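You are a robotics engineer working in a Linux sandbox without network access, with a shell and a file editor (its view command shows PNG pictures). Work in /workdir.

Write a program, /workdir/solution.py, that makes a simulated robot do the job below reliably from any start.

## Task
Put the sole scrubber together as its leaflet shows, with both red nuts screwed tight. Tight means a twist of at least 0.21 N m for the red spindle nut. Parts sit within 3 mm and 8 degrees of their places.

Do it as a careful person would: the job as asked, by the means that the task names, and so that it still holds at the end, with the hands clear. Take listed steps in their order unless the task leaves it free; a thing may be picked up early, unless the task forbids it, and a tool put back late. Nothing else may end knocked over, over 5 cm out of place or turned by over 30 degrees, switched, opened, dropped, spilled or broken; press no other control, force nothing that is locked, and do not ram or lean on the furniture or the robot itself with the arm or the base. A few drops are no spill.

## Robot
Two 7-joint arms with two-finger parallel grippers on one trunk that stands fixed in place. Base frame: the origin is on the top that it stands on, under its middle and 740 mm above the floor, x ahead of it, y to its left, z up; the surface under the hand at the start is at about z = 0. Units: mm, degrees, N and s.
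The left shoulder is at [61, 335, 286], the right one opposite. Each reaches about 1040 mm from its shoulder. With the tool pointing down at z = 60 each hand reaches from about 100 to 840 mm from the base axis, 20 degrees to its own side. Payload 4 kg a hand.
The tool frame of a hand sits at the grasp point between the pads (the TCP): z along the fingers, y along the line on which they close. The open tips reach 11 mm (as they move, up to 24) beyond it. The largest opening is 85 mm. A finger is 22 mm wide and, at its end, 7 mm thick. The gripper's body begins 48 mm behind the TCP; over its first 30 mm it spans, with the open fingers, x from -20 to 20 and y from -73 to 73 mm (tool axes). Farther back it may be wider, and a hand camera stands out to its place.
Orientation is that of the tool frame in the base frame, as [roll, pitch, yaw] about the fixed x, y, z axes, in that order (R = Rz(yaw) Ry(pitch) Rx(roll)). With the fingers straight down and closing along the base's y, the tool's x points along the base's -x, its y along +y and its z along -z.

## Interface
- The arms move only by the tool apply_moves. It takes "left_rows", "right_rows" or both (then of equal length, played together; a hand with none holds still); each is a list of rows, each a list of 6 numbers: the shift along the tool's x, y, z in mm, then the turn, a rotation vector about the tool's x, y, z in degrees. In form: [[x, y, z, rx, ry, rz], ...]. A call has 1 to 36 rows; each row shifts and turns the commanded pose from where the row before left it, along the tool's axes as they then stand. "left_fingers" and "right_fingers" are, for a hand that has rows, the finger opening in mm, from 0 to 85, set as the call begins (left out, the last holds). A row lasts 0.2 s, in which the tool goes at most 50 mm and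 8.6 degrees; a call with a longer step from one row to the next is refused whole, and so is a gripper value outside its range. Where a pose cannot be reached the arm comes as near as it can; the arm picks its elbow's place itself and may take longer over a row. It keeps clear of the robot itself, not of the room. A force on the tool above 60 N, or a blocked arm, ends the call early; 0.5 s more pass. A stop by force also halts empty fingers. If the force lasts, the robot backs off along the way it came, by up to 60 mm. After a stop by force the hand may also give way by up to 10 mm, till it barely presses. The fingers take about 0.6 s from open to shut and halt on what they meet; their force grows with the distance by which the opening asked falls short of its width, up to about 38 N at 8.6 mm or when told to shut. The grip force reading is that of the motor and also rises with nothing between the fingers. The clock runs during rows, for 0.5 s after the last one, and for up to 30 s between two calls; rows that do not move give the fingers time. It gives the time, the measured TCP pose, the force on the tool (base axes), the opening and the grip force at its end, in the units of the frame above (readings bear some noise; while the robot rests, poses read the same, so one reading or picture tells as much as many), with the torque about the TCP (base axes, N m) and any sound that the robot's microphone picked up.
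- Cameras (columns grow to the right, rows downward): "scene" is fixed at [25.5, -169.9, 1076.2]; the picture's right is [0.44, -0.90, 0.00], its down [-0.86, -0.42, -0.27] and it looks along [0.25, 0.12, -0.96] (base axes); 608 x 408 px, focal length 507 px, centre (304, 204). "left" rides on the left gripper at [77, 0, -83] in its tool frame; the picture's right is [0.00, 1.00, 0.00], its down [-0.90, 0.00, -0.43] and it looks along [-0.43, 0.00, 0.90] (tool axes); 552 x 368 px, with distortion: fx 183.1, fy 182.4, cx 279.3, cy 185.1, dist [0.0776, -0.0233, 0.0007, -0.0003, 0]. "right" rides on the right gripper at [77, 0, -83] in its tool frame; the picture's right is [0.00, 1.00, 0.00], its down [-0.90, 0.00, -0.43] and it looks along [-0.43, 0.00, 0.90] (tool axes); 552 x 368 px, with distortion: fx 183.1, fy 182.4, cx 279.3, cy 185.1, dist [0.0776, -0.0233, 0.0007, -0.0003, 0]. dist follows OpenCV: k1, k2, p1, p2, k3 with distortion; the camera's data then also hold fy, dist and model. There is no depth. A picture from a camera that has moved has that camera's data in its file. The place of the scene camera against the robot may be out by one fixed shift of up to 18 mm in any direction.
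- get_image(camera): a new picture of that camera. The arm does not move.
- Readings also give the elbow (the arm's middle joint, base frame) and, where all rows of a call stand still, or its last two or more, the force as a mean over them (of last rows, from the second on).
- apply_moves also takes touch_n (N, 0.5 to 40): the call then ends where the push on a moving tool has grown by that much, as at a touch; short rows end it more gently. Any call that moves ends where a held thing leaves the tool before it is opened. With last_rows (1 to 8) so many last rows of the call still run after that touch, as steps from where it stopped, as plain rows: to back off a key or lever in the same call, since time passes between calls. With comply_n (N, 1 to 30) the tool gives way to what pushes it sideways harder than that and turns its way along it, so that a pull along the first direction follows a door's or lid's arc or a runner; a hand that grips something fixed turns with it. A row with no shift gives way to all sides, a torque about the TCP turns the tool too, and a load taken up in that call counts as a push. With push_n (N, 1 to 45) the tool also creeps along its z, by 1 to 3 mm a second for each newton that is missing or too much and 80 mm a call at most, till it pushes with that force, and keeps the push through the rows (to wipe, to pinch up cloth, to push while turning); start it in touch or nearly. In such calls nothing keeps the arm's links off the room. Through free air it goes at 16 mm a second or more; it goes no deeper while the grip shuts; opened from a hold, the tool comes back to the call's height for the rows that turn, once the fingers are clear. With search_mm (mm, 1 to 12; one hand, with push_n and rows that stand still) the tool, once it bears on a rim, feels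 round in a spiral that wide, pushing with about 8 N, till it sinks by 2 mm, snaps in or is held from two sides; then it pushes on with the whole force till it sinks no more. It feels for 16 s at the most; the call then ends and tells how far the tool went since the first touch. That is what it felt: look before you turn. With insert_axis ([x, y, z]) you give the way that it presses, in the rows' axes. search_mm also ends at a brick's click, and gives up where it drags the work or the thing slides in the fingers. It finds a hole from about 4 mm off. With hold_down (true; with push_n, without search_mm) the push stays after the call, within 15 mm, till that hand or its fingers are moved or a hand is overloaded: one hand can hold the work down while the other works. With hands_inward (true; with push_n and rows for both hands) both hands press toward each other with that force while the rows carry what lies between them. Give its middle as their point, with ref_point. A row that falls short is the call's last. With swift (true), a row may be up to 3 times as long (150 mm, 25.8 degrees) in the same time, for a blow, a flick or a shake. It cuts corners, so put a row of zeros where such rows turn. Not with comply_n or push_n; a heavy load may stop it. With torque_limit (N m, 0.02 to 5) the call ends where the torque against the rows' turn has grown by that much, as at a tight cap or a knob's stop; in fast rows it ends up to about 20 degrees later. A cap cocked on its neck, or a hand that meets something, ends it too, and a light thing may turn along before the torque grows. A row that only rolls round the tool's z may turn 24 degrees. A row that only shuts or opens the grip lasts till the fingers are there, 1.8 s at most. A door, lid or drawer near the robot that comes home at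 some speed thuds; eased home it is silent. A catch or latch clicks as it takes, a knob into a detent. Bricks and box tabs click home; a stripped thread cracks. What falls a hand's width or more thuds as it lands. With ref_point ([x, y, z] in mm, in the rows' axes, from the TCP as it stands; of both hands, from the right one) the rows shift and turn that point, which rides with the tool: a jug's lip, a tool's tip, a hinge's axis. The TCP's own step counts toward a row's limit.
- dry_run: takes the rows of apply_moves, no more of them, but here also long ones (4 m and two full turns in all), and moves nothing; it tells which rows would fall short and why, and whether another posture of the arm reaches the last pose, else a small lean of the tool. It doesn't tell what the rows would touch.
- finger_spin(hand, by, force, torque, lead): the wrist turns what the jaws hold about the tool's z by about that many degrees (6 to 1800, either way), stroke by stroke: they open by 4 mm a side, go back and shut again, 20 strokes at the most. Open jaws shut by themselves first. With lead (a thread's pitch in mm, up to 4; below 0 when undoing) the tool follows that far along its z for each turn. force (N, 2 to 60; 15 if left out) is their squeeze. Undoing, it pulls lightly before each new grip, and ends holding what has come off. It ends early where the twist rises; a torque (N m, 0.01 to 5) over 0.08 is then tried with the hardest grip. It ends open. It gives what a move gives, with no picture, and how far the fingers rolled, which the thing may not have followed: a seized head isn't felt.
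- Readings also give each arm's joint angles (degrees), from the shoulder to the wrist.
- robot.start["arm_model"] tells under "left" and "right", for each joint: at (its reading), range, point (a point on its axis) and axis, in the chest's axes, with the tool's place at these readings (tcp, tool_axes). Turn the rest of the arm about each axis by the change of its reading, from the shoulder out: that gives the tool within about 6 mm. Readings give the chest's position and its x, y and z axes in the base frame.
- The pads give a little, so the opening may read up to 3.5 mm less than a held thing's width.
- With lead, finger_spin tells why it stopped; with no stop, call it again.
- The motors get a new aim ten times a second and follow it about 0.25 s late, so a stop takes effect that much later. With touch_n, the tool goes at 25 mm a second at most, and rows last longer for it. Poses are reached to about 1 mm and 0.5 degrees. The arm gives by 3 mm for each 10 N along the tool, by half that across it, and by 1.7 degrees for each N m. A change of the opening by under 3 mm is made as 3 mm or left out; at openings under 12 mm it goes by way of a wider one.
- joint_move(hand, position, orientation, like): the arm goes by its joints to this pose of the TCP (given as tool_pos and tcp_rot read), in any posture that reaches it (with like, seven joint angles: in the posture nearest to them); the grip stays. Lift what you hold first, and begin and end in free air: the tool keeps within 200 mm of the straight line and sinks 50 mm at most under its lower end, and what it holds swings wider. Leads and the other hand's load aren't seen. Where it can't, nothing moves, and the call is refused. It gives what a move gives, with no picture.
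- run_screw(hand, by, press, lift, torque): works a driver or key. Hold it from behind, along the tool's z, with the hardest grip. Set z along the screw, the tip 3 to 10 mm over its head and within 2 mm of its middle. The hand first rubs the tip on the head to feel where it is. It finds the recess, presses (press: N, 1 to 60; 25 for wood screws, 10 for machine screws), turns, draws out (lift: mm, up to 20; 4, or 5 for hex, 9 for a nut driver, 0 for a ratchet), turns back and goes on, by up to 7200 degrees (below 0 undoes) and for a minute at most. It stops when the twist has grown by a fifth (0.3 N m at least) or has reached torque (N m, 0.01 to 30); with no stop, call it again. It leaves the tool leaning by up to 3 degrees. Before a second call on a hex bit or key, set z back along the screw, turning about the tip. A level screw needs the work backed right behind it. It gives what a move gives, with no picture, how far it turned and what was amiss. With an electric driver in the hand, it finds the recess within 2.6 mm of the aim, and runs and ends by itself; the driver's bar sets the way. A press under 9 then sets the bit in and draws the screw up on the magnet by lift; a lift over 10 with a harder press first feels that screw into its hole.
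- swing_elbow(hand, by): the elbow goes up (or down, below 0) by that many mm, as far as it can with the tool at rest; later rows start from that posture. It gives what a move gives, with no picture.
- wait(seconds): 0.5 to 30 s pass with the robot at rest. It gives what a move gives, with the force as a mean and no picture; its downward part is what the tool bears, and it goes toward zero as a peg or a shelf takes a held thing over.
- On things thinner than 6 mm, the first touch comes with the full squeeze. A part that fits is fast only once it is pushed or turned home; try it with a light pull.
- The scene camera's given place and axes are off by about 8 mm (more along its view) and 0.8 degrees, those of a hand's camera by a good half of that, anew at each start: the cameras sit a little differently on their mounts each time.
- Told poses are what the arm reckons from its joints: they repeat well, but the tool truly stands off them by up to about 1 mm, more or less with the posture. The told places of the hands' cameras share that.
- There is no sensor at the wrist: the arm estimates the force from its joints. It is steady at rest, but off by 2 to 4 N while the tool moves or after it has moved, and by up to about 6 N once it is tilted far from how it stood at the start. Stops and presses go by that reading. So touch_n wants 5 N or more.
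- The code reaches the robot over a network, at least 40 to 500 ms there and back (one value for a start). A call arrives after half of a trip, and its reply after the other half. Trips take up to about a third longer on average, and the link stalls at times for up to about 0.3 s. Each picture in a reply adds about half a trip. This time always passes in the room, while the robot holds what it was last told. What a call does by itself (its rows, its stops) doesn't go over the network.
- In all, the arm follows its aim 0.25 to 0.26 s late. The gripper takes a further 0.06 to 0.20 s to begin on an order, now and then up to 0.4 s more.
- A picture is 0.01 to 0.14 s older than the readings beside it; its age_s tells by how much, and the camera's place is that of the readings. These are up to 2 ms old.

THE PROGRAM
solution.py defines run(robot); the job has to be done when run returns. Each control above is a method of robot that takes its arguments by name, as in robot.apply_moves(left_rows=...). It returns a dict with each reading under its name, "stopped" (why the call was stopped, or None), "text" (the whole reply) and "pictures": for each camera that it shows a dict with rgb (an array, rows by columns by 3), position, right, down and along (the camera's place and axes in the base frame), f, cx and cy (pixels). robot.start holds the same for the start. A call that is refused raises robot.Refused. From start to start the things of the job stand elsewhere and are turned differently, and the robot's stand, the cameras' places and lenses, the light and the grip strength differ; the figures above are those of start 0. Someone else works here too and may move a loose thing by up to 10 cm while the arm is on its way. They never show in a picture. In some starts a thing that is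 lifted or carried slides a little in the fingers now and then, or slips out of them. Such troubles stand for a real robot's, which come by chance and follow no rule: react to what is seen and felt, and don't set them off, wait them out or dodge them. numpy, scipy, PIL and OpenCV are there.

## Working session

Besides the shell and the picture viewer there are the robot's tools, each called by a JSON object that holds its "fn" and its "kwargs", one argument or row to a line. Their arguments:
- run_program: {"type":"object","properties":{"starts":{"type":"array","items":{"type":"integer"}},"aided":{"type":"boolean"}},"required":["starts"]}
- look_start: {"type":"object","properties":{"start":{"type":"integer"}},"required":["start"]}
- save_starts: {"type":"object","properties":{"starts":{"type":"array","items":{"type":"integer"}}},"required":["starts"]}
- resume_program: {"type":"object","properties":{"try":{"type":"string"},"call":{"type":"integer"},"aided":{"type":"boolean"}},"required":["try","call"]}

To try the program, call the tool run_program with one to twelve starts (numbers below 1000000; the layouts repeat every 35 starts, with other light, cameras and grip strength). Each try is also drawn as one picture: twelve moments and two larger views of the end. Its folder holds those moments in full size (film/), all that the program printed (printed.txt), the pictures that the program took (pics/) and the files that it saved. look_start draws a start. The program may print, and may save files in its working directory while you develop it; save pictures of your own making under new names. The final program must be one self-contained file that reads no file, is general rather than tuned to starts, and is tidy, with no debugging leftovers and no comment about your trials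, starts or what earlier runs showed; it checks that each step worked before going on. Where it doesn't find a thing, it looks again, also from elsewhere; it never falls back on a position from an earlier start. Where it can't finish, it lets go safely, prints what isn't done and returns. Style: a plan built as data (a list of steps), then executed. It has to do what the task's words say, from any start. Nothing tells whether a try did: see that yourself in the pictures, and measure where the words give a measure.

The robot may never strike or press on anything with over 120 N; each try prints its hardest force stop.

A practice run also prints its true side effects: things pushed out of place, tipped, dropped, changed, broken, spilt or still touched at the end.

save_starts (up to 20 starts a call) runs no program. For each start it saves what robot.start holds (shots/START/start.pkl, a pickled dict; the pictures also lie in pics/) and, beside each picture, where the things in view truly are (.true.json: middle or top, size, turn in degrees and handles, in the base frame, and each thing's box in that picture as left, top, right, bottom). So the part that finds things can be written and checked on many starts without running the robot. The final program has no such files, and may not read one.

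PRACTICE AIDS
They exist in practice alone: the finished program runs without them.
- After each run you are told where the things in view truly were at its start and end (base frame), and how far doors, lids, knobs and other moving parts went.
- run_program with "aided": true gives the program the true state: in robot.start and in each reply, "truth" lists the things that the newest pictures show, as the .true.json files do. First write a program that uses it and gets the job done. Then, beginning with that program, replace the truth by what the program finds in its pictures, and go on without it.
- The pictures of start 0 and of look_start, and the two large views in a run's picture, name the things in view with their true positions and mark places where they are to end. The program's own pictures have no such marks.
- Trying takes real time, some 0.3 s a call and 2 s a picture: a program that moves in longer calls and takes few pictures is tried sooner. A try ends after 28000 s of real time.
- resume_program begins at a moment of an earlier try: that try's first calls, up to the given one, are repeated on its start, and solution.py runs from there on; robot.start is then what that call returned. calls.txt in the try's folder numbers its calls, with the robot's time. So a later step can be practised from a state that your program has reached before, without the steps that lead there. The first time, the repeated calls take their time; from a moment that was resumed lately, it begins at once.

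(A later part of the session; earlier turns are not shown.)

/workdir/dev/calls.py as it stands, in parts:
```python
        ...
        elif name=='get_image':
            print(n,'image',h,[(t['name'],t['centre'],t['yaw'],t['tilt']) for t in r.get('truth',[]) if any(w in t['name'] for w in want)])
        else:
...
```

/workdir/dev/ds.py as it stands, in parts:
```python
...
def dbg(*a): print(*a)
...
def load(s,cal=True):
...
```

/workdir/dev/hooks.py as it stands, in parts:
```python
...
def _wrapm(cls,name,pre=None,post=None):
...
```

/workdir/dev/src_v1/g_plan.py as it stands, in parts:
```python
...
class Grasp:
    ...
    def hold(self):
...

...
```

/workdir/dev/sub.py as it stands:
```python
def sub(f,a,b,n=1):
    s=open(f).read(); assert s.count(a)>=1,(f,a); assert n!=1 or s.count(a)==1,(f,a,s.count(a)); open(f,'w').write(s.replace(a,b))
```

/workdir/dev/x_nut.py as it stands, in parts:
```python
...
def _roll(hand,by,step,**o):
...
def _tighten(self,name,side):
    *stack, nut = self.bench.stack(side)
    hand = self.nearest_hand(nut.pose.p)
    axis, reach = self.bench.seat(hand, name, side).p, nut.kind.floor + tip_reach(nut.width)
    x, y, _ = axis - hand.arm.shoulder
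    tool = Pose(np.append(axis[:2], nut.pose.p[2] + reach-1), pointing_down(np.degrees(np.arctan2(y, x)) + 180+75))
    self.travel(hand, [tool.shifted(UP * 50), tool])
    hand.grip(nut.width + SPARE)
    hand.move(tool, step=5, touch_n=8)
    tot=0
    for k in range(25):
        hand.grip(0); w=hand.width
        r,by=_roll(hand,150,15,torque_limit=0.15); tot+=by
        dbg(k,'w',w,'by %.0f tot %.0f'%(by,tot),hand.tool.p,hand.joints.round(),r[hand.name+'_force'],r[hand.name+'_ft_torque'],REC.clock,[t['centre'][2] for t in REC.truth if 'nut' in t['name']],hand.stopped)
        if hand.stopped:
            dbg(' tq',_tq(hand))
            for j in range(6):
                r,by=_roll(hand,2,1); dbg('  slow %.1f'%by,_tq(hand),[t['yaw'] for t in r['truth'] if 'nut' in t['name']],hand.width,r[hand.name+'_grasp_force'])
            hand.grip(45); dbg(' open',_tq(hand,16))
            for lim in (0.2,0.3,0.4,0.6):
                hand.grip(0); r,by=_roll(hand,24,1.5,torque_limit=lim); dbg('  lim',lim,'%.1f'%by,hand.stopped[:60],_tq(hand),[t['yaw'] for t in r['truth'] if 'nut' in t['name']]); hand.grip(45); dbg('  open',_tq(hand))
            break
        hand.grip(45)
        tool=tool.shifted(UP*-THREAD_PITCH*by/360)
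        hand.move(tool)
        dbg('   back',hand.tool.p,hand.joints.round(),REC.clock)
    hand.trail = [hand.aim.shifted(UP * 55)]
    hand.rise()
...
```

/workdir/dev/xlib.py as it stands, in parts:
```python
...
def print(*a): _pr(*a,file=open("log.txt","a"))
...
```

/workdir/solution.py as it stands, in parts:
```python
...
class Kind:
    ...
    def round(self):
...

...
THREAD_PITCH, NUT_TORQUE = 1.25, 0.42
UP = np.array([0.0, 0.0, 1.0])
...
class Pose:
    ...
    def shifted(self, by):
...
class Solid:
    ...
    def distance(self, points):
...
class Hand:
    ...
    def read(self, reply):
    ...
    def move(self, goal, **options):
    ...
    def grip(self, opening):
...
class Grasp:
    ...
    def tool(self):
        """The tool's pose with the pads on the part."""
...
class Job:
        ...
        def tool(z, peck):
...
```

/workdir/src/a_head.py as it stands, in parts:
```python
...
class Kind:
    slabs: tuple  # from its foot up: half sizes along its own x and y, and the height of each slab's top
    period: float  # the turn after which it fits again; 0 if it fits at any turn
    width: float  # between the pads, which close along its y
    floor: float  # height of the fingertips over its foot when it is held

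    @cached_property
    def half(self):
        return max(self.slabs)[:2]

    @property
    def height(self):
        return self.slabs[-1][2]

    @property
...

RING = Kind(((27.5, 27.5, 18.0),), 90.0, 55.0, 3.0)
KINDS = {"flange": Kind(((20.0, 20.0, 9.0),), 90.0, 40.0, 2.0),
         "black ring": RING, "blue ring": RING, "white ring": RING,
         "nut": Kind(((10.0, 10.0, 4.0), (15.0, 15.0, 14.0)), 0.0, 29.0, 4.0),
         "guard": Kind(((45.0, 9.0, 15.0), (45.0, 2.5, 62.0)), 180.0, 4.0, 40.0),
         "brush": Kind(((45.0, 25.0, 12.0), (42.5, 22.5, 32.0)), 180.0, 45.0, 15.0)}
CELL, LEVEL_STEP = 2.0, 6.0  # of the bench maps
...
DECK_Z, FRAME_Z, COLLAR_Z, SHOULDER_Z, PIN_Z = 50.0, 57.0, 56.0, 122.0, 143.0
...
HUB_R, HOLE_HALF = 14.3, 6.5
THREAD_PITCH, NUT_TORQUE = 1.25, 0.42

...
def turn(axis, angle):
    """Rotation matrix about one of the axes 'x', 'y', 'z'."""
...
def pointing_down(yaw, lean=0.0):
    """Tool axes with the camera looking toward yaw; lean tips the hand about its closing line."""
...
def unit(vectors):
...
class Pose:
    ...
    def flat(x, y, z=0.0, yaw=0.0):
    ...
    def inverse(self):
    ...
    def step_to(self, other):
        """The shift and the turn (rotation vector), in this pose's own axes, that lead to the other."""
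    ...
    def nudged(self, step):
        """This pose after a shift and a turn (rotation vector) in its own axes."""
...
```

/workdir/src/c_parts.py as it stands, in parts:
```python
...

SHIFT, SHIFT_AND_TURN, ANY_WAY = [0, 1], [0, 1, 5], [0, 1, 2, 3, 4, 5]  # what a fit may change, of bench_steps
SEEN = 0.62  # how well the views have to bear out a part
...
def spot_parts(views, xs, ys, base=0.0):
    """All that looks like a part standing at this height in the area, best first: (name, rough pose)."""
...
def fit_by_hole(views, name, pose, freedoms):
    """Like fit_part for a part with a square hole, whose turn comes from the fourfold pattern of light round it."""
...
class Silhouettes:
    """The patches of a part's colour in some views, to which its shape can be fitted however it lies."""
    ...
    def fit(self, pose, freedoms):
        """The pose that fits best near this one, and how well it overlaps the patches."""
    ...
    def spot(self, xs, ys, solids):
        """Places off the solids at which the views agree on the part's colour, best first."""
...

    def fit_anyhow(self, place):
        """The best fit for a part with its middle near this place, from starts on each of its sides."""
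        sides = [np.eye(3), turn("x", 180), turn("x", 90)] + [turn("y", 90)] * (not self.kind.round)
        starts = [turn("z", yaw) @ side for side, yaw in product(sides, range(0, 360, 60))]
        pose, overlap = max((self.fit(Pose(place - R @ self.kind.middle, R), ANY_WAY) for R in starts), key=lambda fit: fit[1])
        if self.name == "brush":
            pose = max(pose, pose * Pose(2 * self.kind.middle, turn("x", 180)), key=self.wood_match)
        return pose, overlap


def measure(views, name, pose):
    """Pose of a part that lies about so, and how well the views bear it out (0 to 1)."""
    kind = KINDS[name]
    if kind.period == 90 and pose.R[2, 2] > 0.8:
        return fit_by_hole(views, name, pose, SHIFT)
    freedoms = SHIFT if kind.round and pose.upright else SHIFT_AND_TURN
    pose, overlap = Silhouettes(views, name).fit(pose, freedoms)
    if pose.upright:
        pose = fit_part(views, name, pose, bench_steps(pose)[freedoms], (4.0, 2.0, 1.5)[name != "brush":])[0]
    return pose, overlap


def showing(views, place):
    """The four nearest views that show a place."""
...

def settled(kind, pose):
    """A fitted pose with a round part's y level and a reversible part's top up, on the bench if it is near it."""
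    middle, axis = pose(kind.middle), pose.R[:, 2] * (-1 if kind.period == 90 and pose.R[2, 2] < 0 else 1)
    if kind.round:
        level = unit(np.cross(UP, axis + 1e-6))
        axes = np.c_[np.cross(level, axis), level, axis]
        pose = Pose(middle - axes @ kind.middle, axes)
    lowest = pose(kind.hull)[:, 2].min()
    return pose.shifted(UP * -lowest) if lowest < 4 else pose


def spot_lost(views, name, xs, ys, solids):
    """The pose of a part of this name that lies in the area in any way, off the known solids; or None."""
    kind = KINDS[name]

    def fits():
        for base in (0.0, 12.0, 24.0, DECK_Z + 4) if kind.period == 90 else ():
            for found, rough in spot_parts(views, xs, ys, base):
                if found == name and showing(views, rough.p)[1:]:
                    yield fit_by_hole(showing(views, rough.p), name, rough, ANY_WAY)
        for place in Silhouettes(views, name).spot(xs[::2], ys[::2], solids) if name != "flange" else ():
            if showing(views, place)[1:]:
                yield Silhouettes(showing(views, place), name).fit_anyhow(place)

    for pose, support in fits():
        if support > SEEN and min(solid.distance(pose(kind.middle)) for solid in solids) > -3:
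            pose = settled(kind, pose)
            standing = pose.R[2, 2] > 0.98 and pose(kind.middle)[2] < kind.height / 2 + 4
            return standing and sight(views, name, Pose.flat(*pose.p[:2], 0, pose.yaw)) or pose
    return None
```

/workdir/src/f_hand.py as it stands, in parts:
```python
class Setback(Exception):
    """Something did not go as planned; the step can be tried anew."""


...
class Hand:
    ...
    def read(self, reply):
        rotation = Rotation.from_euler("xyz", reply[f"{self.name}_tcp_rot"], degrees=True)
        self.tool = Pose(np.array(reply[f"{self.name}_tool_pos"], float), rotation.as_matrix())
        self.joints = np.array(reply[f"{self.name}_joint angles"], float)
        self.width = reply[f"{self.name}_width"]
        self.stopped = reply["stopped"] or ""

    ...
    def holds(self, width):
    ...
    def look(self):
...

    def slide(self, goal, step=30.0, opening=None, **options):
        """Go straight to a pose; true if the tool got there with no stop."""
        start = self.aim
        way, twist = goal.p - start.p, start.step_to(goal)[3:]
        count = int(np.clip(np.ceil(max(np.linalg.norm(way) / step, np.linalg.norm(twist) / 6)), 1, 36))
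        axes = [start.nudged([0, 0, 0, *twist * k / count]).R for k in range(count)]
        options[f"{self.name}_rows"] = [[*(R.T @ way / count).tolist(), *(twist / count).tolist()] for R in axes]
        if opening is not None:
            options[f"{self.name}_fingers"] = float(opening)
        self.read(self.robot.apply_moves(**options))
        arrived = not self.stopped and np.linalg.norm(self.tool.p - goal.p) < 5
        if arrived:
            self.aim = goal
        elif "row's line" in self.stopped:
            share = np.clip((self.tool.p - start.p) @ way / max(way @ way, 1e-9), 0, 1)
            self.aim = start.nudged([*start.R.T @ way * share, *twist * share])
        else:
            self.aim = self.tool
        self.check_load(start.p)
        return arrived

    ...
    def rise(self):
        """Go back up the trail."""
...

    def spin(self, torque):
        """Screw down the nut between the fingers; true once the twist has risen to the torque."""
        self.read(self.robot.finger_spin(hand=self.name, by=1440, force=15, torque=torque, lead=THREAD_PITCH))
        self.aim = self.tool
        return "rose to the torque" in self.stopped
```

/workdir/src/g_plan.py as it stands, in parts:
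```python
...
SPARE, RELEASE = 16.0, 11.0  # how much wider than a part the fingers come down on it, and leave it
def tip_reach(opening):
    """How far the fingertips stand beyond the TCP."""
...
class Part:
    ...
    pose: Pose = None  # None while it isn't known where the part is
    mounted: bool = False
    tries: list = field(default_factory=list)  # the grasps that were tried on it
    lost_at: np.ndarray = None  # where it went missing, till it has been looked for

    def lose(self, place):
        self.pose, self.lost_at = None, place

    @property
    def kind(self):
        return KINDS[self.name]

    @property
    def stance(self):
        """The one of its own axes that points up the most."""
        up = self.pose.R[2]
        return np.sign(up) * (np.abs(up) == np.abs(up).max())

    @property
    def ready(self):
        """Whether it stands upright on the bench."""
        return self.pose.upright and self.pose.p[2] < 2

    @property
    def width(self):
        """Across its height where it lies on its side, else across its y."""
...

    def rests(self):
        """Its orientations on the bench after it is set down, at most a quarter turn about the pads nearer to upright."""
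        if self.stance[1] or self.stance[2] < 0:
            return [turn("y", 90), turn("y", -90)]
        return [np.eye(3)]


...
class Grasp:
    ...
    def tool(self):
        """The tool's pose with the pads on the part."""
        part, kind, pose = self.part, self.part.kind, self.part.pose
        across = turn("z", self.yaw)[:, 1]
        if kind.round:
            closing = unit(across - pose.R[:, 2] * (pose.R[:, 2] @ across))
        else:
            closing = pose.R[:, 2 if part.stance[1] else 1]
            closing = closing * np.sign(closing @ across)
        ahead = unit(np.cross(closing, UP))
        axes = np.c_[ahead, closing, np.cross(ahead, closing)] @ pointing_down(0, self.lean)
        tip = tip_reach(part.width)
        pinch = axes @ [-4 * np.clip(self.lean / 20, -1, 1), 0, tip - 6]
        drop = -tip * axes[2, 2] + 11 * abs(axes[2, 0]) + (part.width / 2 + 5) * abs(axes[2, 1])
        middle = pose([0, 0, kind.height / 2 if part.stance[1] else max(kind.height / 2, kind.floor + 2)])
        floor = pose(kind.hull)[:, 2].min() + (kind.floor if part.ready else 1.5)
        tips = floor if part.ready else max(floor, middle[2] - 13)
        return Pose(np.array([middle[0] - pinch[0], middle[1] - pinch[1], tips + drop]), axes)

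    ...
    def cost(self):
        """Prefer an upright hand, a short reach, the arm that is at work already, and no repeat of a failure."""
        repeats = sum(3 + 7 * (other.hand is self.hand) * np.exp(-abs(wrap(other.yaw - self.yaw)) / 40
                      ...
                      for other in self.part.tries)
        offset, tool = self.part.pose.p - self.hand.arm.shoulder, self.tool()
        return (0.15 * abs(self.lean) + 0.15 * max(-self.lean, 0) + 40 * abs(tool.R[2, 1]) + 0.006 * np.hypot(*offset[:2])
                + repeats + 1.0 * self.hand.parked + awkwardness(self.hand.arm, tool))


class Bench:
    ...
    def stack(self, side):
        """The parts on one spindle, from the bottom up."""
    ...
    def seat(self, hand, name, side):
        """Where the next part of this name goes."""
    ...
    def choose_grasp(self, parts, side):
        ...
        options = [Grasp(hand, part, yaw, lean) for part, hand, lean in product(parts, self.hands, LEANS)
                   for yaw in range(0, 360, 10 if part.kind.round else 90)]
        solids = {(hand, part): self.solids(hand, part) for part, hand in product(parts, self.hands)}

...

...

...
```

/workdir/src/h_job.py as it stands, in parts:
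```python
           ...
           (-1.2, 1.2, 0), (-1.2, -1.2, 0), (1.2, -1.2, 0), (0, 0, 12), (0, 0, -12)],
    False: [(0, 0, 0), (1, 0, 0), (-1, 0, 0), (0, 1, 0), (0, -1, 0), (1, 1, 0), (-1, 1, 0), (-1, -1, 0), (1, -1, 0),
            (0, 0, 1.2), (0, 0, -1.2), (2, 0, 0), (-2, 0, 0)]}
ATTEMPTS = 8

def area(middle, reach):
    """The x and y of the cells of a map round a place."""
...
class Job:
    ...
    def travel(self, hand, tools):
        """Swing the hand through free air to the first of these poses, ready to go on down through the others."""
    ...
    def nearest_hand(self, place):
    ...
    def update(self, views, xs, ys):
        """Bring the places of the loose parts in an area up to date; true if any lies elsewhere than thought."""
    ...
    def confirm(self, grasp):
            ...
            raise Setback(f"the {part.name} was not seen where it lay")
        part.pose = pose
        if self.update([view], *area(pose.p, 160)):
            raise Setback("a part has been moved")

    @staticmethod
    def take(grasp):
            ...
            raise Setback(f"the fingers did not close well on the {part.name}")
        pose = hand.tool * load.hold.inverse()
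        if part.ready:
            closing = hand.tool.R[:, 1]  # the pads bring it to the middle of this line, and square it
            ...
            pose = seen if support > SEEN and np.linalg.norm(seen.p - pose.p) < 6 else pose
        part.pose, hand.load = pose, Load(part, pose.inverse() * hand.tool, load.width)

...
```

```bash
cd /workdir; cut -c1-260 runs/022_start3/log.txt
```

```text
resumed at step 15
#6 t=987.0 apply_moves STOP stopped in row 10 (right hand): the torque grew by the amount asked; the commanded pose is now the measured one []
0 w 30.0 by 125 tot 125 [ 427.6 -101.1  161.9] [ 64.  32.  48. 103. -27.  58. -24.] [-1.2, 0.1, 2.1] [0.01, 0.02, -0.11] 987.0 [142.0, 7.0] stopped in row 10 (right hand): the torque grew by the amount asked; the commanded pose is now the measured one
 tq -0.112+-0.01
  slow 2.2 -0.174+-0.00 [-77.0, -98.0] 30.0 25.9
  slow 1.8 -0.098+-0.01 [-79.0, -98.0] 30.0 25.2
  slow 2.0 -0.121+-0.01 [-81.0, -98.0] 30.0 26.0
  slow 1.8 -0.121+-0.01 [-83.0, -98.0] 30.0 25.4
  slow 2.3 -0.070+-0.01 [-85.0, -98.0] 30.0 26.0
  slow 1.8 -0.110+-0.01 [-87.0, -98.0] 30.0 25.7
 open -0.126+-0.01
  lim 0.2 24.1  -0.270+-0.01 [-111.0, -98.0]
  open -0.280+-0.01
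#106 t=1121.8 apply_moves STOP stopped in row 11 (right hand): the torque grew by the amount asked; the commanded pose is now the measured one []
  lim 0.3 13.9 stopped in row 11 (right hand): the torque grew by the amoun -0.079+-0.01 [-125.0, -98.0]
  open -0.055+-0.00
  lim 0.4 24.2  -0.044+-0.01 [-149.0, -98.0]
  open -0.040+-0.01
  lim 0.6 23.7  0.009+-0.01 [-173.0, -98.0]
  open -0.009+-0.01
```

```bash
cd /workdir; python - <<'E'
exec(open('dev/ds.py').read())
for d in sorted(glob.glob('runs/02[01]_start*')):
    G={'left':[],'right':[]}
    f=open(d+'/rec.pkl','rb')
    while True:
        try: n,kw,r=pickle.load(f)
        except EOFError: break
        for h in G:
            if kw.get(h+'_fingers')==0 and r[h+'_width']>20: G[h].append(r[h+'_grasp_force'])
    print(d[5:],{h:round(float(np.median(v)),1) for h,v in G.items() if v},end='; ')
E
python - <<'E'
s=open('/workdir/dev/x_nut.py').read()
a=s.index('    for k in range(25):'); b=s.index('    hand.trail')
s=s[:a]+'''    n=0
    for k in range(25):
        hand.grip(0); w=hand.width
        r,by=_roll(hand,150,15); tot+=by; t1=r[hand.name+'_ft_torque'][2]
        t2=[REC.wait(seconds=0.5)[hand.name+'_ft_torque'][2] for _ in range(2)] if tot>1900 else ''
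        r2=REC.apply_moves(**{hand.name+'_rows':[[0]*6],hand.name+'_fingers':45.0}); t3=r2[hand.name+'_ft_torque'][2]
        dbg(k,'w',w,r[hand.name+'_grasp_force'],'by %.0f tot %.0f'%(by,tot),hand.tool.p,hand.joints.round(),r[hand.name+'_force'],'tq',t1,t2,t3,'diff %.2f'%(t1-t3),REC.clock,[(t['centre'][2],t['yaw']) for t in r['truth'] if 'nut' in t['name'] and t['centre'][2]>100],hand.stopped)
        if tot<2200: tool=tool.shifted(UP*-THREAD_PITCH*by/360)
        hand.move(tool)
        if tot>2700: break
'''+s[b:]
open('/workdir/dev/x_nut.py','w').write(s)
E
cat src/[a-h]_*.py dev/hooks.py dev/rec.py dev/x_nut.py > solution.py
```

```text
020_start1 {'left': 28.6, 'right': 28.8}; 020_start10 {'left': 38.3, 'right': 38.6}; 020_start11 {'left': 43.7, 'right': 43.5}; 020_start13 {'left': 20.9, 'right': 20.8}; 020_start14 {'left': 29.8, 'right': 29.9}; 020_start17 {'left': 35.7, 'right': 36.1}; 020_start18 {'left': 28.8, 'right': 28.9}; 020_start19 {'left': 38.6, 'right': 38.7}; 020_start2 {'left': 34.8, 'right': 34.7}; 020_start4 {'left': 37.6, 'right': 37.8}; 020_start7 {'left': 28.9, 'right': 29.1}; 020_start8 {'left': 30.7, 'right': 30.9}; 021_start0 {'left': 37.7, 'right': 37.8}; 021_start12 {'left': 41.6, 'right': 41.8}; 021_start15 {'left': 20.9, 'right': 20.9}; 021_start16 {'left': 40.8, 'right': 40.7}; 021_start3 {'left': 25.7, 'right': 25.8}; 021_start39 {'left': 28.8, 'right': 28.6}; 021_start48 {'left': 20.7, 'right': 21.0}; 021_start49 {'left': 28.9, 'right': 28.9}; 021_start5 {'left': 32.3, 'right': 31.5}; 021_start6 {'left': 22.8, 'right': 22.7}; 021_start8 {'left': 30.8, 'right': 30.9}; 021_start9 {'left': 43.9, 'right': 43.6}; 
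```

{"fn": "resume_program", "kwargs": {
  "try": "021_start3",
  "call": 394,
  "aided": true
}}

```text
start 3: the program ran to its end; ended at 1352 s after 141 calls; force stops 0; side effects: none; picture: runs/023_start3/film.png
truly, at the start (base frame, mm): black brush ring middle [193.0, 122.0, 9.0], turned -175.0 degrees; blue brush ring middle [472.0, 205.0, 9.0], turned -176.0 degrees; white brush ring middle [475.0, 307.0, 9.0], turned 134.0 degrees; flange middle [272.0, -4.0, 5.0], turned -62.0 degrees; flange middle [383.0, 267.0, 5.0], turned -169.0 degrees; splash guard middle [271.0, 289.0, 31.0], turned 160.0 degrees; black brush ring middle [193.0, -370.0, 9.0], turned -159.0 degrees; blue brush ring middle [420.0, -365.0, 9.0], turned 15.0 degrees; white brush ring middle [244.0, -119.0, 9.0], turned 113.0 degrees; flange middle [174.0, -282.0, 5.0], turned 68.0 degrees; flange middle [485.0, -230.0, 5.0], turned 86.0 degrees; splash guard middle [269.0, -224.0, 31.0], turned 80.0 degrees; flat sole brush middle [177.0, 12.0, 16.0], turned 25.0 degrees; red spindle nut middle [310.0, 143.0, 7.0], turned 49.0 degrees; red spindle nut middle [395.0, -291.0, 7.0], turned -98.0 degrees; scrubber leaflet middle [623.0, -36.0, 133.0], turned -90.0 degrees
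truly, at the end (base frame, mm): black brush ring middle [428.0, 60.0, 74.0], turned 0.0 degrees; blue brush ring middle [428.0, -100.0, 92.0], turned -180.0 degrees; white brush ring middle [428.0, -100.0, 110.0], turned 89.0 degrees; splash guard middle [428.0, 115.0, 81.0], turned 90.0 degrees; black brush ring middle [428.0, -100.0, 74.0], turned -92.0 degrees; blue brush ring middle [428.0, 60.0, 92.0], turned 95.0 degrees; white brush ring middle [428.0, 60.0, 110.0], turned 180.0 degrees; flange middle [428.0, 60.0, 124.0], turned 0.0 degrees; flange middle [428.0, -100.0, 123.0], turned 0.0 degrees; splash guard middle [428.0, -155.0, 81.0], turned 90.0 degrees; flat sole brush middle [428.0, -20.0, 66.0], turned 90.0 degrees; red spindle nut middle [428.0, -100.0, 135.0], turned 6.0 degrees; scrubber leaflet middle [623.0, -36.0, 133.0], turned -90.0 degrees
```

```bash
cd /workdir; cut -c1-260 runs/023_start3/log.txt
```

```text
resumed at step 15
0 w 30.0 25.7 by 150 tot 150 [ 427.9 -100.8  161.6] [ 68.  34.  55. 103. -32.  60. -44.] [-4.0, 0.4, 1.5] tq -0.1  -0.18 diff 0.08 987.4 [(142.0, -100.0)] 
1 w 30.0 25.7 by 150 tot 300 [ 427.7 -100.3  160. ] [ 69.  35.  58. 103. -34.  61. -43.] [-5.3, 2.6, -1.0] tq -0.12  -0.08 diff -0.04 999.9 [(141.0, 110.0)] 
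2 w 30.0 25.5 by 150 tot 450 [426.4 -99.4 159.7] [ 70.  36.  59. 104. -35.  61. -41.] [-3.5, 5.3, 2.7] tq -0.13  -0.17 diff 0.04 1012.0 [(141.0, -40.0)] 
3 w 30.0 25.7 by 149 tot 599 [424.3 -97.6 159.2] [ 71.  37.  61. 104. -37.  62. -39.] [-10.4, 11.4, 1.4] tq -0.08  -0.1 diff 0.02 1024.4 [(140.0, 171.0)] 
0 w 28.9 25.7 by 150 tot 150 [ 427.8 -100.7  161.4] [ 68.  34.  56. 103. -32.  60. -44.] [-2.1, 1.9, 4.3] tq -0.12  -0.17 diff 0.05 1045.2 [(140.0, 31.0)] 
1 w 29.3 26.6 by 150 tot 301 [ 427.6 -100.6  160.5] [ 69.  35.  57. 103. -34.  61. -42.] [-2.9, 1.6, 2.7] tq -0.3  -0.3 diff 0.00 1056.8 [(139.0, -119.0)] 
2 w 29.3 25.8 by 150 tot 451 [ 427.5 -100.5  159.9] [ 70.  36.  60. 103. -35.  62. -41.] [-2.7, 3.1, 1.0] tq -0.18  -0.23 diff 0.05 1068.5 [(139.0, 91.0)] 
3 w 29.3 25.1 by 150 tot 601 [426.8 -99.8 158.7] [ 71.  37.  61. 104. -37.  62. -40.] [-4.4, 4.7, 1.7] tq -0.11  -0.11 diff 0.00 1080.3 [(138.0, -60.0)] 
4 w 29.3 26.1 by 150 tot 751 [424.8 -97.8 157.5] [ 72.  38.  63. 104. -38.  63. -38.] [-9.4, 10.6, 2.8] tq -0.11  -0.12 diff 0.01 1092.5 [(138.0, 151.0)] 
0 w 28.9 25.7 by 150 tot 150 [ 427.5 -100.7  161.7] [ 68.  34.  55. 103. -32.  60. -44.] [-3.5, 2.2, 2.1] tq 0.02  -0.03 diff 0.05 1112.8 [(137.0, 2.0)] 
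1 w 29.3 26.1 by 150 tot 300 [ 427.8 -100.6  160.5] [ 69.  35.  57. 103. -33.  61. -43.] [-4.3, 0.2, 1.2] tq 0.11  0.01 diff 0.10 1124.6 [(137.0, -149.0)] 
2 w 28.9 25.8 by 150 tot 451 [ 428.2 -100.6  159.9] [ 70.  36.  60. 103. -35.  62. -41.] [-3.2, 1.9, 1.3] tq -0.14  -0.13 diff -0.01 1136.8 [(136.0, 61.0)] 
3 w 29.3 25.7 by 150 tot 601 [ 427.7 -100.6  158.7] [ 71.  37.  61. 104. -37.  62. -40.] [-2.9, 1.3, 1.1] tq -0.19  -0.16 diff -0.03 1148.8 [(136.0, -89.0)] 
4 w 29.3 25.4 by 150 tot 751 [ 428.  -100.7  157.6] [ 72.  38.  63. 103. -38.  63. -38.] [-2.9, 0.1, 1.4] tq -0.19  -0.17 diff -0.02 1160.1 [(135.0, 121.0)] 
5 w 29.3 25.7 by 150 tot 901 [ 428.5 -101.6  159.4] [ 73.  38.  64. 104. -38.  63. -37.] [-2.3, 2.8, 1.9] tq 0.08  -0.1 diff 0.18 1171.5 [(135.0, 20.0)] 
6 w 30.0 25.8 by 150 tot 1050 [ 428.9 -101.2  158.2] [ 73.  40.  67. 104. -41.  65. -35.] [-3.3, 2.3, 1.6] tq 0.09  -0.1 diff 0.19 1183.2 [(135.0, 15.0)] 
7 w 30.0 25.6 by 149 tot 1200 [ 428.6 -101.4  157.2] [ 74.  41.  68. 103. -41.  66. -35.] [-1.1, -1.4, 3.6] tq 0.15  -0.09 diff 0.24 1194.5 [(135.0, 14.0)] 
8 w 30.0 25.4 by 150 tot 1350 [ 428.7 -101.2  155.8] [ 74.  42.  70. 104. -43.  66. -34.] [-2.3, 1.6, 2.2] tq 0.13  -0.15 diff 0.28 1206.3 [(135.0, 12.0)] 
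9 w 30.0 25.7 by 150 tot 1500 [ 428.7 -101.2  155.1] [ 75.  43.  72. 104. -45.  68. -32.] [-0.9, -0.1, 0.1] tq 0.05  -0.15 diff 0.20 1218.0 [(135.0, 11.0)] 
10 w 30.0 25.5 by 150 tot 1649 [ 428.3 -101.   156.5] [ 76.  44.  74. 104. -46.  69. -31.] [-1.0, 2.2, 1.0] tq 0.23  -0.09 diff 0.32 1229.5 [(135.0, 11.0)] 
11 w 29.6 25.8 by 150 tot 1799 [ 428.5 -101.3  155.7] [ 76.  45.  75. 104. -47.  70. -30.] [-3.0, 0.5, 2.5] tq 0.29  -0.09 diff 0.38 1241.8 [(135.0, 10.0)] 
12 w 29.6 25.7 by 149 tot 1948 [ 428.4 -100.8  154.6] [ 77.  46.  77. 104. -48.  71. -28.] [-0.9, 2.6, 2.1] tq 0.37 [0.2, 0.06] -0.01 diff 0.38 1256.8 [(135.0, 9.0)] 
13 w 29.6 25.5 by 150 tot 2097 [ 428.8 -101.3  153.8] [ 77.  48.  78. 104. -49.  72. -28.] [-1.8, 1.3, 2.0] tq 0.18 [0.1, 0.03] -0.11 diff 0.29 1272.0 [(135.0, 9.0)] 
14 w 29.6 25.8 by 150 tot 2247 [ 428.6 -101.2  152.3] [ 77.  48.  79. 104. -50.  73. -27.] [-2.2, 1.3, 2.2] tq 0.25 [0.05, 0.04] -0.11 diff 0.36 1286.7 [(135.0, 8.0)] 
15 w 29.6 25.7 by 150 tot 2396 [ 428.2 -100.9  154.2] [ 78.  49.  81. 104. -51.  74. -26.] [-1.2, 2.7, 2.1] tq 0.04 [-0.12, -0.29] -0.19 diff 0.23 1300.7 [(135.0, 8.0)] 
16 w 29.6 25.5 by 149 tot 2546 [ 428.1 -101.   152.7] [ 78.  51.  82. 104. -53.  75. -25.] [0.0, 1.5, 0.5] tq 0.34 [0.29, 0.12] 0.0 diff 0.34 1314.8 [(135.0, 7.0)] 
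17 w 29.6 26.4 by 149 tot 2695 [ 428.6 -101.   155. ] [ 78.  52.  84. 104. -53.  77. -24.] [-1.7, 1.7, 0.5] tq -0.03 [-0.11, 0.0] -0.26 diff 0.23 1329.0 [(135.0, 7.0)] 
18 w 29.6 25.4 by 149 tot 2844 [ 428.5 -101.2  153.9] [ 78.  53.  85. 104. -54.  78. -23.] [-0.4, 1.8, 2.2] tq 0.19 [0.16, -0.07] -0.11 diff 0.30 1343.1 [(135.0, 6.0)] 
```

```bash
cd /workdir; sed -i "s/\[(t\['name'\],t\['centre'\],t\['yaw'\],t\['tilt'\]) for t in r.get('truth',\[\]) if any(w in t\['name'\] for w in want)\]/near(r,h)/g" dev/calls.py; python - <<'E'
s=open('/workdir/dev/calls.py').read()
s=s.replace("f=open(","""last={}
def near(r,h):
    if h+'_tool_pos' in r: last[h]=np.array(r[h+'_tool_pos'])
    c=[t for t in r.get('truth',[]) if any(w in t['name'] for w in want)]
    c=sorted(c,key=lambda t:np.linalg.norm(t['centre']-last.get(h,np.zeros(3))))[:1]
    return [(t['centre'],t['yaw'],t['tilt']) for t in c]
f=open(""",1)
open('/workdir/dev/calls.py','w').write(s)
E
grep -B3 -A9 -E "in: calls 15" runs/021_start9/log.txt | cut -c1-200; python dev/calls.py 021_start9 300 345 flange | cut -c1-200 | sed -e 's/ w .* F/ F/' -e 's/stopped in row/S/' -e 's/(.... *hand): the force on the tool changed.*as / /'; grep -B3 "in: calls 19" runs/021_start12/log.txt
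```

```text
== #266 t=614.4 mount flange 1
pick right [ 315. -415.    0.] yaw 160 lean -10 gap 43.8
  held #275 [ 314.34 -414.8 ] -18.9 w 40.0 in tool [ 3.02  0.03 25.77] truth ([315.0, -415.0, 5.0], 160.0, 0)
  in: calls 15 foot 119.4 seat [428.2    9.32 119.  ] 0 truth ([428.0, 10.0, 124.0], -177.0, 0)
== #298 t=667.7 mount guard -1
pick right [311. 245.   0.] yaw 0 lean 0 gap 29.4
  held #306 [310.97 243.76] 104.0 w 4.0 in tool [ 0.5  0.  65.2] truth ([311.0, 244.0, 31.0], -166.0, 0)
!! #338 t=738.5 SETBACK in insert: the part does not go into its seat
#339 set_down
== #348 t=766.6 mount guard -1
pick left [400. 200.   0.] yaw 180 lean 0 gap 35.7
  held #359 [400.03 199.45] 59.0 w 4.0 in tool [-0.62 -0.   64.6 ] truth ([400.0, 200.0, 31.0], 149.0, 0)
  in: calls 7 foot 52.0 seat [ 428.06 -205.15   50.  ] 0 truth ([428.0, -205.0, 81.0], 90.0, 0)
300 dry_run every row is in reach
301 image right [([428.0, 10.0, 61.0], 179.0, 0)]
302 t=677.2 apply r 3 {'touch_n': 12, 'right_fingers': 20.0} p [310.6 245.2 139.6] r [-180.    0.  104.] F [ 0.7 -0.1  0.5]   [([428.0, 10.0, 124.0], -177.0, 0)]
303 t=678.8 apply r 1 {'touch_n': 12, 'right_fingers': 20.0} p [310.7 245.1 114.1] r [-180.    0.  104.] F [0.1 0.  0.1]   [([428.0, 10.0, 124.0], -177.0, 0)]
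304 image right [([428.0, 10.0, 124.0], -177.0, 0)]
305 t=682.4 apply r 11 {'touch_n': 8} p [311.4 243.2  65.3] r [-180.    0.  104.] F [ 0.9  0.1 -0.1]   [([428.0, 10.0, 61.0], 179.0, 0)]
306 t=683.6 apply r 1 {'right_fingers': 0.0} p [311.2 243.3  65.2] r [-180.    0.  104.] F [ 0.9  0.1 -0.2]   [([428.0, 10.0, 61.0], 179.0, 0)]
307 t=684.7 apply r 1 {'touch_n': 20} p [311.1 243.3  75.4] r [-180.    0.  104.] F [ 0.4  1.1 -0.6]   [([428.0, 10.0, 61.0], 179.0, 0)]
308 t=686.3 apply r 1 {'touch_n': 20} p [311.  242.8 100.4] r [-180.    0.  104.] F [-0.1 -0.8 -0.5]   [([428.0, 10.0, 124.0], -177.0, 0)]
309 t=691.6 apply r 4 {'touch_n': 20} p [310.7 243.  215.6] r [-180.    0.  104.] F [ 0.5  0.3 -0.4]   [([428.0, 10.0, 124.0], -177.0, 0)]
310 t=694.0 joint r   p [442.8  21.7 244.5] r [180.  -0.  52.] F [ 0.9  1.3 -0.1] q [41. 31. -2. 76.  1. 73.  9.]  [([428.0, 10.0, 124.0], -177.0, 0)]
311 t=696.3 joint r   p [ 427.4 -206.1  245.4] r [-180.   -0.   -0.] F [ 0.7  0.9 -0.9] q [ 19.  14.   0. 102.   0.  64. -19.]  [([428.0, -150.0, 124.0], -90.0, 0)]
312 dry_run every row is in reach
313 t=701.6 apply r 4 {'touch_n': 12} p [ 427.8 -205.8  134. ] r [-180.   -0.    0.] F [ 1.6  2.3 -0.6]   [([428.0, -150.0, 124.0], -90.0, 0)]
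314 t=705.1 apply r 22 {'touch_n': 5} p [ 427.7 -205.6  121.8] r [-180.   -0.    0.] F [0.9 0.9 0.3]  S 15 (right hand): the force on the tool changed by as mu [([428.0, -150
315 t=706.1 apply r 1 {'touch_n': 15} p [ 428.1 -205.4  124.7] r [180.  -0.   0.] F [-0.2  0.7  1. ]   [([428.0, -150.0, 124.0], -90.0, 0)]
316 t=708.1 apply r 13 {'touch_n': 5} p [ 428.1 -205.4  122.1] r [-180.   -0.    0.] F [0.5 0.6 1.4]  S 6 (right hand): the force on the tool changed by as muc [([428.0, -150
317 t=708.9 apply r 1 {'touch_n': 15} p [ 427.1 -205.9  125.3] r [-180.   -0.    0.] F [ 1.7  0.3 -0.4]   [([428.0, -150.0, 124.0], -90.0, 0)]
318 t=710.6 apply r 13 {'touch_n': 5} p [ 427.  -205.6  121.7] r [-180.   -0.    0.] F [0.9 1.  1.5]  S 5 (right hand): the force on the tool changed by as muc [([428.0, -150
319 t=711.4 apply r 1 {'touch_n': 15} p [ 427.2 -204.6  125. ] r [180.  -0.   0.] F [ 1.1 -0.4 -0.5]   [([428.0, -150.0, 124.0], -90.0, 0)]
320 t=713.3 apply r 13 {'touch_n': 5} p [ 427.6 -204.8  121.8] r [180.  -0.   0.] F [ 1.2 -0.2  0.9]  S 6 (right hand): the force on the tool changed by as muc [([428.0, -150
321 t=714.2 apply r 1 {'touch_n': 15} p [ 427.9 -206.5  125. ] r [-180.   -0.    0.] F [0.7 0.9 0.4]   [([428.0, -150.0, 124.0], -90.0, 0)]
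322 t=716.1 apply r 13 {'touch_n': 5} p [ 427.6 -206.3  121.7] r [-180.   -0.    0.] F [0.8 0.7 1.5]  S 6 (right hand): the force on the tool changed by as muc [([428.0, -150
323 t=717.0 apply r 1 {'touch_n': 15} p [ 428.1 -204.9  125. ] r [180.  -0.   0.] F [-0.5  0.2  0.3]   [([428.0, -150.0, 124.0], -90.0, 0)]
324 t=718.9 apply r 13 {'touch_n': 5} p [ 428.3 -204.8  122. ] r [180.   0.   0.] F [-0.7 -0.5  0.3]  S 6 (right hand): the force on the tool changed by as muc [([428.0, -150
325 t=719.7 apply r 1 {'touch_n': 15} p [ 426.9 -204.9  125.5] r [180.  -0.   0.] F [ 0.6  0.1 -1.3]   [([428.0, -150.0, 124.0], -90.0, 0)]
326 t=721.6 apply r 13 {'touch_n': 5} p [ 427.  -204.9  122. ] r [180.  -0.   0.] F [0.3 0.1 0.6]  S 6 (right hand): the force on the tool changed by as muc [([428.0, -150.0,
327 t=722.5 apply r 1 {'touch_n': 15} p [ 426.9 -206.6  125.3] r [-180.    0.    0.] F [0.7 2.3 0. ]   [([428.0, -150.0, 124.0], -90.0, 0)]
328 t=724.4 apply r 13 {'touch_n': 5} p [ 427.3 -206.2  122.1] r [-180.    0.    0.] F [0.1 0.1 1. ]  S 6 (right hand): the force on the tool changed by as muc [([428.0, -150
329 t=725.2 apply r 1 {'touch_n': 15} p [ 428.4 -206.7  124.9] r [-180.    0.    0.] F [ 0.1  1.7 -0.8]   [([428.0, -150.0, 124.0], -90.0, 0)]
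330 t=727.0 apply r 13 {'touch_n': 5} p [ 428.3 -206.4  122.2] r [-180.    0.    0.] F [1.4 0.5 0.4]  S 6 (right hand): the force on the tool changed by as muc [([428.0, -150
331 t=727.9 apply r 1 {'touch_n': 15} p [ 427.9 -206.1  125.3] r [-180.    0.    1.] F [0.5 1.9 0. ]   [([428.0, -150.0, 124.0], -90.0, 0)]
332 t=729.6 apply r 13 {'touch_n': 5} p [ 428.1 -205.9  122. ] r [-180.    0.    1.] F [0.6 1.2 1.4]  S 5 (right hand): the force on the tool changed by as muc [([428.0, -150
333 t=730.4 apply r 1 {'touch_n': 15} p [ 427.5 -205.6  125. ] r [-180.    0.   -1.] F [ 0.4  1.9 -0.4]   [([428.0, -150.0, 124.0], -90.0, 0)]
334 t=732.2 apply r 13 {'touch_n': 5} p [ 427.8 -205.6  122. ] r [-180.   -0.   -1.] F [1.  1.1 1.8]  S 6 (right hand): the force on the tool changed by as muc [([428.0, -150
335 t=733.0 apply r 1 {'touch_n': 15} p [ 428.8 -206.1  124.8] r [-180.    0.   -0.] F [-2.   0.3  0.9]   [([428.0, -150.0, 124.0], -90.0, 0)]
336 t=734.7 apply r 13 {'touch_n': 5} p [ 428.8 -205.7  122.5] r [-180.    0.   -0.] F [-2.2  0.5  2.2]  S 5 (right hand): the force on the tool changed by as muc [([428.0, -
337 t=736.3 apply r 1 {'touch_n': 15} p [ 426.3 -205.6  125.1] r [-180.   -0.   -0.] F [ 4.8 -0.1 -0.1]   [([428.0, -150.0, 124.0], -90.0, 0)]
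338 t=738.5 apply r 14 {'touch_n': 5} p [ 426.2 -205.9  121.8] r [-180.   -0.   -0.] F [4.3 1.4 0.5]  S 8 (right hand): the force on the tool changed by as muc [([428.0, -150
339 t=744.8 apply r 5 {'touch_n': 20} p [ 427.9 -205.6  245.7] r [-180.    0.   -0.] F [-0.2  1.4 -0.8]   [([428.0, -150.0, 124.0], -90.0, 0)]
340 t=748.1 joint r   p [400.  200.1 215.1] r [-180.    0.   60.] F [ 0.9  1.4 -1. ] q [57. 49. -1. 47.  1. 84.  2.]  [([428.0, 10.0, 124.0], -177.0, 0)]
341 dry_run every row is in reach
342 t=754.2 apply r 5 {'touch_n': 10} p [399.8 199.6  85.1] r [-180.    0.   60.] F [ 1.   0.5 -0.4]   [([428.0, 10.0, 61.0], 179.0, 0)]
343 t=756.8 apply r 12 {'touch_n': 6} p [400.4 200.5  71.9] r [180.  -0.  60.] F [ 0.8 -0.6  1.4]  S 10 (right hand): the force on the tool changed by as mu [([428.0, 10.0, 6
344 t=758.3 apply r 1 {'right_fingers': 15.0} p [399.7 199.1  71.6] r [-180.    0.   60.] F [ 1.2  0.3 -0.1]   [([428.0, 10.0, 61.0], 179.0, 0)]
345 t=760.1 apply r 1 {'touch_n': 20} p [400.  199.3 100.3] r [-180.    0.   60.] F [ 0.3  0.4 -0.9]   [([428.0, 10.0, 124.0], -177.0, 0)]
== #391 t=1088.0 mount nut 1
pick right [392. 164.   0.] yaw 90 lean 20 gap 18.1
  held #400 [388.4  165.58] 0.0 w 29.6 in tool [-9.62  2.8  28.21] truth ([391.0, 164.0, 7.0], 140.0, 0)
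  in: calls 19 foot 135.5 seat [428.83  59.76 135.  ] 150 truth ([428.0, 60.0, 142.0], -72.0, 0)
```

```bash
cd /workdir; python - <<'E'
exec(open('dev/sub.py').read())
# ---- rest poses
sub('src/a_head.py','''    floor: float  # height of the fingertips over its foot when it is held
''','''    floor: float  # height of the fingertips over its foot when it is held
    falls: tuple = ()  # the other ways in which it can lie, as turns about its own axes
''')
sub('src/a_head.py','''RING = Kind(((27.5, 27.5, 18.0),), 90.0, 55.0, 3.0)''','''RING = Kind(((27.5, 27.5, 18.0),), 90.0, 55.0, 3.0, (("y", 90),))''')
sub('src/a_head.py','''0.0, 29.0, 4.0),''','''0.0, 29.0, 4.0, (("y", 90), ("y", 180))),''')
sub('src/a_head.py','''180.0, 4.0, 40.0),''','''180.0, 4.0, 40.0, (("x", 98), ("y", 90))),''')
sub('src/a_head.py','''180.0, 45.0, 15.0)}''','''180.0, 45.0, 15.0, (("x", 90), ("y", 90), ("y", 180)))}''')
sub('src/a_head.py','''THREAD_PITCH, NUT_TORQUE = 1.25, 0.42''','''THREAD_PITCH = 1.25''')
sub('src/c_parts.py','''SHIFT, SHIFT_AND_TURN, ANY_WAY = [0, 1], [0, 1, 5], [0, 1, 2, 3, 4, 5]  # what a fit may change, of bench_steps''',
'''SHIFT, RISE, TURN = [0, 1], [2], [5]  # what a fit may change, of bench_steps''')
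s=open('src/c_parts.py').read()
a=s.index('    def fit_anyhow('); b=s.index('def measure(')
s=s[:a]+'''    def fit_anyhow(self, place):
        """The best fit for a part with its middle near this place and any side down: on the bench, or else on something."""
        kind, fits = self.kind, []
        for side, yaw in product((("z", 0), *kind.falls), range(0, 360, 45)):
            axes = turn("z", yaw) @ turn(*side)
            raised = Pose(place - axes @ kind.middle, axes)
            pose, overlap = self.fit(raised, SHIFT + RISE + TURN)
            fits += [self.fit(pose.shifted(UP * -pose(kind.hull)[:, 2].min()), SHIFT + TURN), (pose, overlap - 0.1)]
        pose, overlap = max(fits, key=lambda fit: fit[1])
        if self.name == "brush":
            pose = max(pose, pose * Pose(2 * kind.middle, turn("x", 180)), key=self.wood_match)
        return pose, overlap


'''+s[b:]
a=s.index('def settled(')
s=s[:a]+'''def spot_lost(views, name, xs, ys, solids):
    """The pose of a part of this name that lies in the area in any way, off the known solids; or None."""
    kind = KINDS[name]

    def fits():
        for base in (0.0, 12.0, 24.0, DECK_Z + 4) if kind.period == 90 else ():
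            for found, rough in spot_parts(views, xs, ys, base):
                if found == name and showing(views, rough.p)[1:]:
                    yield fit_by_hole(showing(views, rough.p), name, rough, SHIFT + RISE * (base > 0))
        for place in Silhouettes(views, name).spot(xs[::2], ys[::2], solids) if kind.falls else ():
            if showing(views, place)[1:]:
                yield Silhouettes(showing(views, place), name).fit_anyhow(place)

    return next((pose for pose, support in fits()
                 if support > SEEN and min(solid.distance(pose(kind.middle)) for solid in solids) > -3), None)


'''
s=s.replace('''    if kind.period == 90 and pose.R[2, 2] > 0.8:
''','''    if kind.period == 90 and pose.upright:
''').replace("freedoms = SHIFT if kind.round and pose.upright else SHIFT_AND_TURN","freedoms = SHIFT if kind.round and pose.upright else SHIFT + TURN")
open('src/c_parts.py','w').write(s)
# ---- grasps
sub('src/g_plan.py','''    def rests(self):''','''    @property
    def pinch_line(self):
        """The direction in which the pads have to close on it; None where any will do."""
        return None if self.kind.round and self.stance[2] else self.pose.R[:, 2 if self.stance[1] else 1]

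    def grasp_yaws(self):
        line = self.pinch_line
        return range(0, 360, 10) if line is None else np.degrees(np.arctan2(line[1], line[0])) + [-90, 90]

    def rests(self):''')
sub('src/g_plan.py','''        across = turn("z", self.yaw)[:, 1]
        if kind.round:
            closing = unit(across - pose.R[:, 2] * (pose.R[:, 2] @ across))
        else:
            closing = pose.R[:, 2 if part.stance[1] else 1]
            closing = closing * np.sign(closing @ across)
''','''        across, line = turn("z", self.yaw)[:, 1], part.pinch_line
        closing = across if line is None else line * np.sign(line @ across)
''')
sub('src/g_plan.py','''for yaw in range(0, 360, 10 if part.kind.round else 90)]''','''for yaw in part.grasp_yaws()]''')
sub('src/g_plan.py''',''' + 40 * abs(tool.R[2, 1]) + 0.006''',''' + 0.006''')
# ---- hand
s=open('src/f_hand.py').read()
a=s.index('    def spin(')
s=s[:a]+'''    def stroke(self, tool, opening):
        """Turn the nut at this pose by one stroke; returns the twist (N m) that it bore at the end of it."""
        wide = KINDS["nut"].width + SPARE
        self.move(tool.nudged([0, 0, 0, 0, 0, -STROKE / 2]), roll=20)
        self.grip(opening)
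        if not self.holds(KINDS["nut"].width):
            self.grip(wide)
            raise Setback("the fingers did not close well on the nut")
        self.move(tool.nudged([0, 0, THREAD_PITCH * STROKE / 360, 0, 0, STROKE / 2]), roll=15)
        loaded = self.torque
        self.grip(wide)
        return loaded - self.torque


'''
s=s.replace('''        self.stopped = reply''','''        self.squeeze, self.torque = reply[f"{self.name}_grasp_force"], reply[f"{self.name}_ft_torque"][2]
        self.stopped = reply''')
s=s.replace("def slide(self, goal, step=30.0, opening=None, **options):","def slide(self, goal, step=30.0, roll=6.0, opening=None, **options):").replace("np.linalg.norm(twist) / 6))","np.linalg.norm(twist) / roll))")
s=s.replace('''class Setback(Exception):''','''# ---------------------------------------------------------------- driving a hand

STROKE = 150.0  # by which a nut is turned with one grip


class Setback(Exception):''',1)
open('src/f_hand.py','w').write(s)
# ---- job
sub('src/h_job.py','''        part.pose = pose
        if self.update([view], *area(pose.p, 160)):
            raise Setback("a part has been moved")
''','''        planned, part.pose = grasp.tool(), pose
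        if np.abs(planned.step_to(grasp.tool())).max() > 8:
            part.tries = []
            raise Setback(f"the {part.name} has been moved")
        if self.update([view], *area(pose.p, 160)):
            raise Setback("a part has been moved")
''')
s=open('src/h_job.py').read()
a=s.index('        pose = hand.tool * load.hold.inverse()\n'); b=s.index('        part.pose, hand.load = pose, Load')
s=s[:a]+'''        pose, closing = hand.tool * load.hold.inverse(), hand.tool.R[:, 1]
        if part.ready and part.kind.round:
            seen, support = measure([hand.look()], part.name, part.pose)
            if support > SEEN and abs(closing @ (seen.p - pose.p)) < 1.5:
                part.pose = seen
        if part.ready:  # the pads have brought it to their middle, and squared it unless it is round
            centred = part.pose.p + closing * (closing @ (pose.p - part.pose.p))
            pose = Pose.flat(*centred[:2], 0, (part.pose if part.kind.round else pose).yaw)
'''+s[b:]
s=s.replace('''    False: [(0, 0, 0), (1, 0, 0), (-1, 0, 0), (0, 1, 0), (0, -1, 0), (1, 1, 0), (-1, 1, 0), (-1, -1, 0), (1, -1, 0),
            (0, 0, 1.2), (0, 0, -1.2), (2, 0, 0), (-2, 0, 0)]}
ATTEMPTS = 8''','''    False: [(0, 0, 0), (1, 0, 0), (-1, 0, 0), (0, 1, 0), (0, -1, 0), (2, 0, 0), (-2, 0, 0), (1, 1, 0), (-1, 1, 0),
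            (-1, -1, 0), (1, -1, 0), (0, 0, 1.2), (0, 0, -1.2), (3, 0, 0), (-3, 0, 0)]}
ATTEMPTS = 12''')
open('src/h_job.py','w').write(s)
s=open('dev/hooks.py').read()
s=re.sub(r"_wrapm\(Hand,'spin'.*\n","""_wrapm(Hand,'stroke',None,lambda r,h,t,o:dbg('  stroke %.2f'%r,'open',o,h.tool.p,h.joints.round(),[(t['centre'][2],t['yaw']) for t in REC.truth if 'nut' in t['name'] and np.hypot(*(h.tool.p-t['centre'])[:2])<9]))
""",s) if (re:=__import__('re')) else 0
open('dev/hooks.py','w').write(s)
E
cat > dev/x_nut.py <<'E'
def _tighten(self,name,side):
    *stack, nut = self.bench.stack(side)
    hand = self.nearest_hand(nut.pose.p)
    axis, reach = self.bench.seat(hand, name, side).p, nut.kind.floor + tip_reach(nut.width)
    x, y, _ = axis - hand.arm.shoulder
    tool = Pose(np.append(axis[:2], nut.pose.p[2] + reach), pointing_down(np.degrees(np.arctan2(y, x)) + 180))
    self.travel(hand, [tool.shifted(UP * 50), tool])
    hand.grip(nut.width + SPARE)
    hand.move(tool, step=5, touch_n=8)
    for o in (28,27,26,25,24,22,20,0):
        hand.grip(o); dbg('open',o,hand.width,hand.squeeze); hand.grip(45)
    for k in range(27):
        hand.stroke(tool,26 if k<19 else 24 if k<23 else 0)
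        if k<14: tool=tool.shifted(UP*-THREAD_PITCH*STROKE/360)
    hand.trail = [hand.aim.shifted(UP * 55)]
    hand.rise()
Job.tighten=_tighten
E
cat src/[a-h]_*.py dev/hooks.py dev/rec.py dev/x_nut.py > solution.py; python -m pyflakes solution.py; grep -n "== .*tighten" runs/021_start9/log.txt runs/021_start48/log.txt | head -3;  grep -A2 "== .*tighten" runs/021_start48/log.txt | head -1
```

```text
runs/021_start9/log.txt:71:== #413 t=917.0 tighten nut -1
runs/021_start9/log.txt:99:== #530 t=1413.8 tighten nut 1
runs/021_start48/log.txt:96:== #498 t=1173.2 tighten nut -1
== #498 t=1173.2 tighten nut -1
python3.13: No module named pyflakes
```

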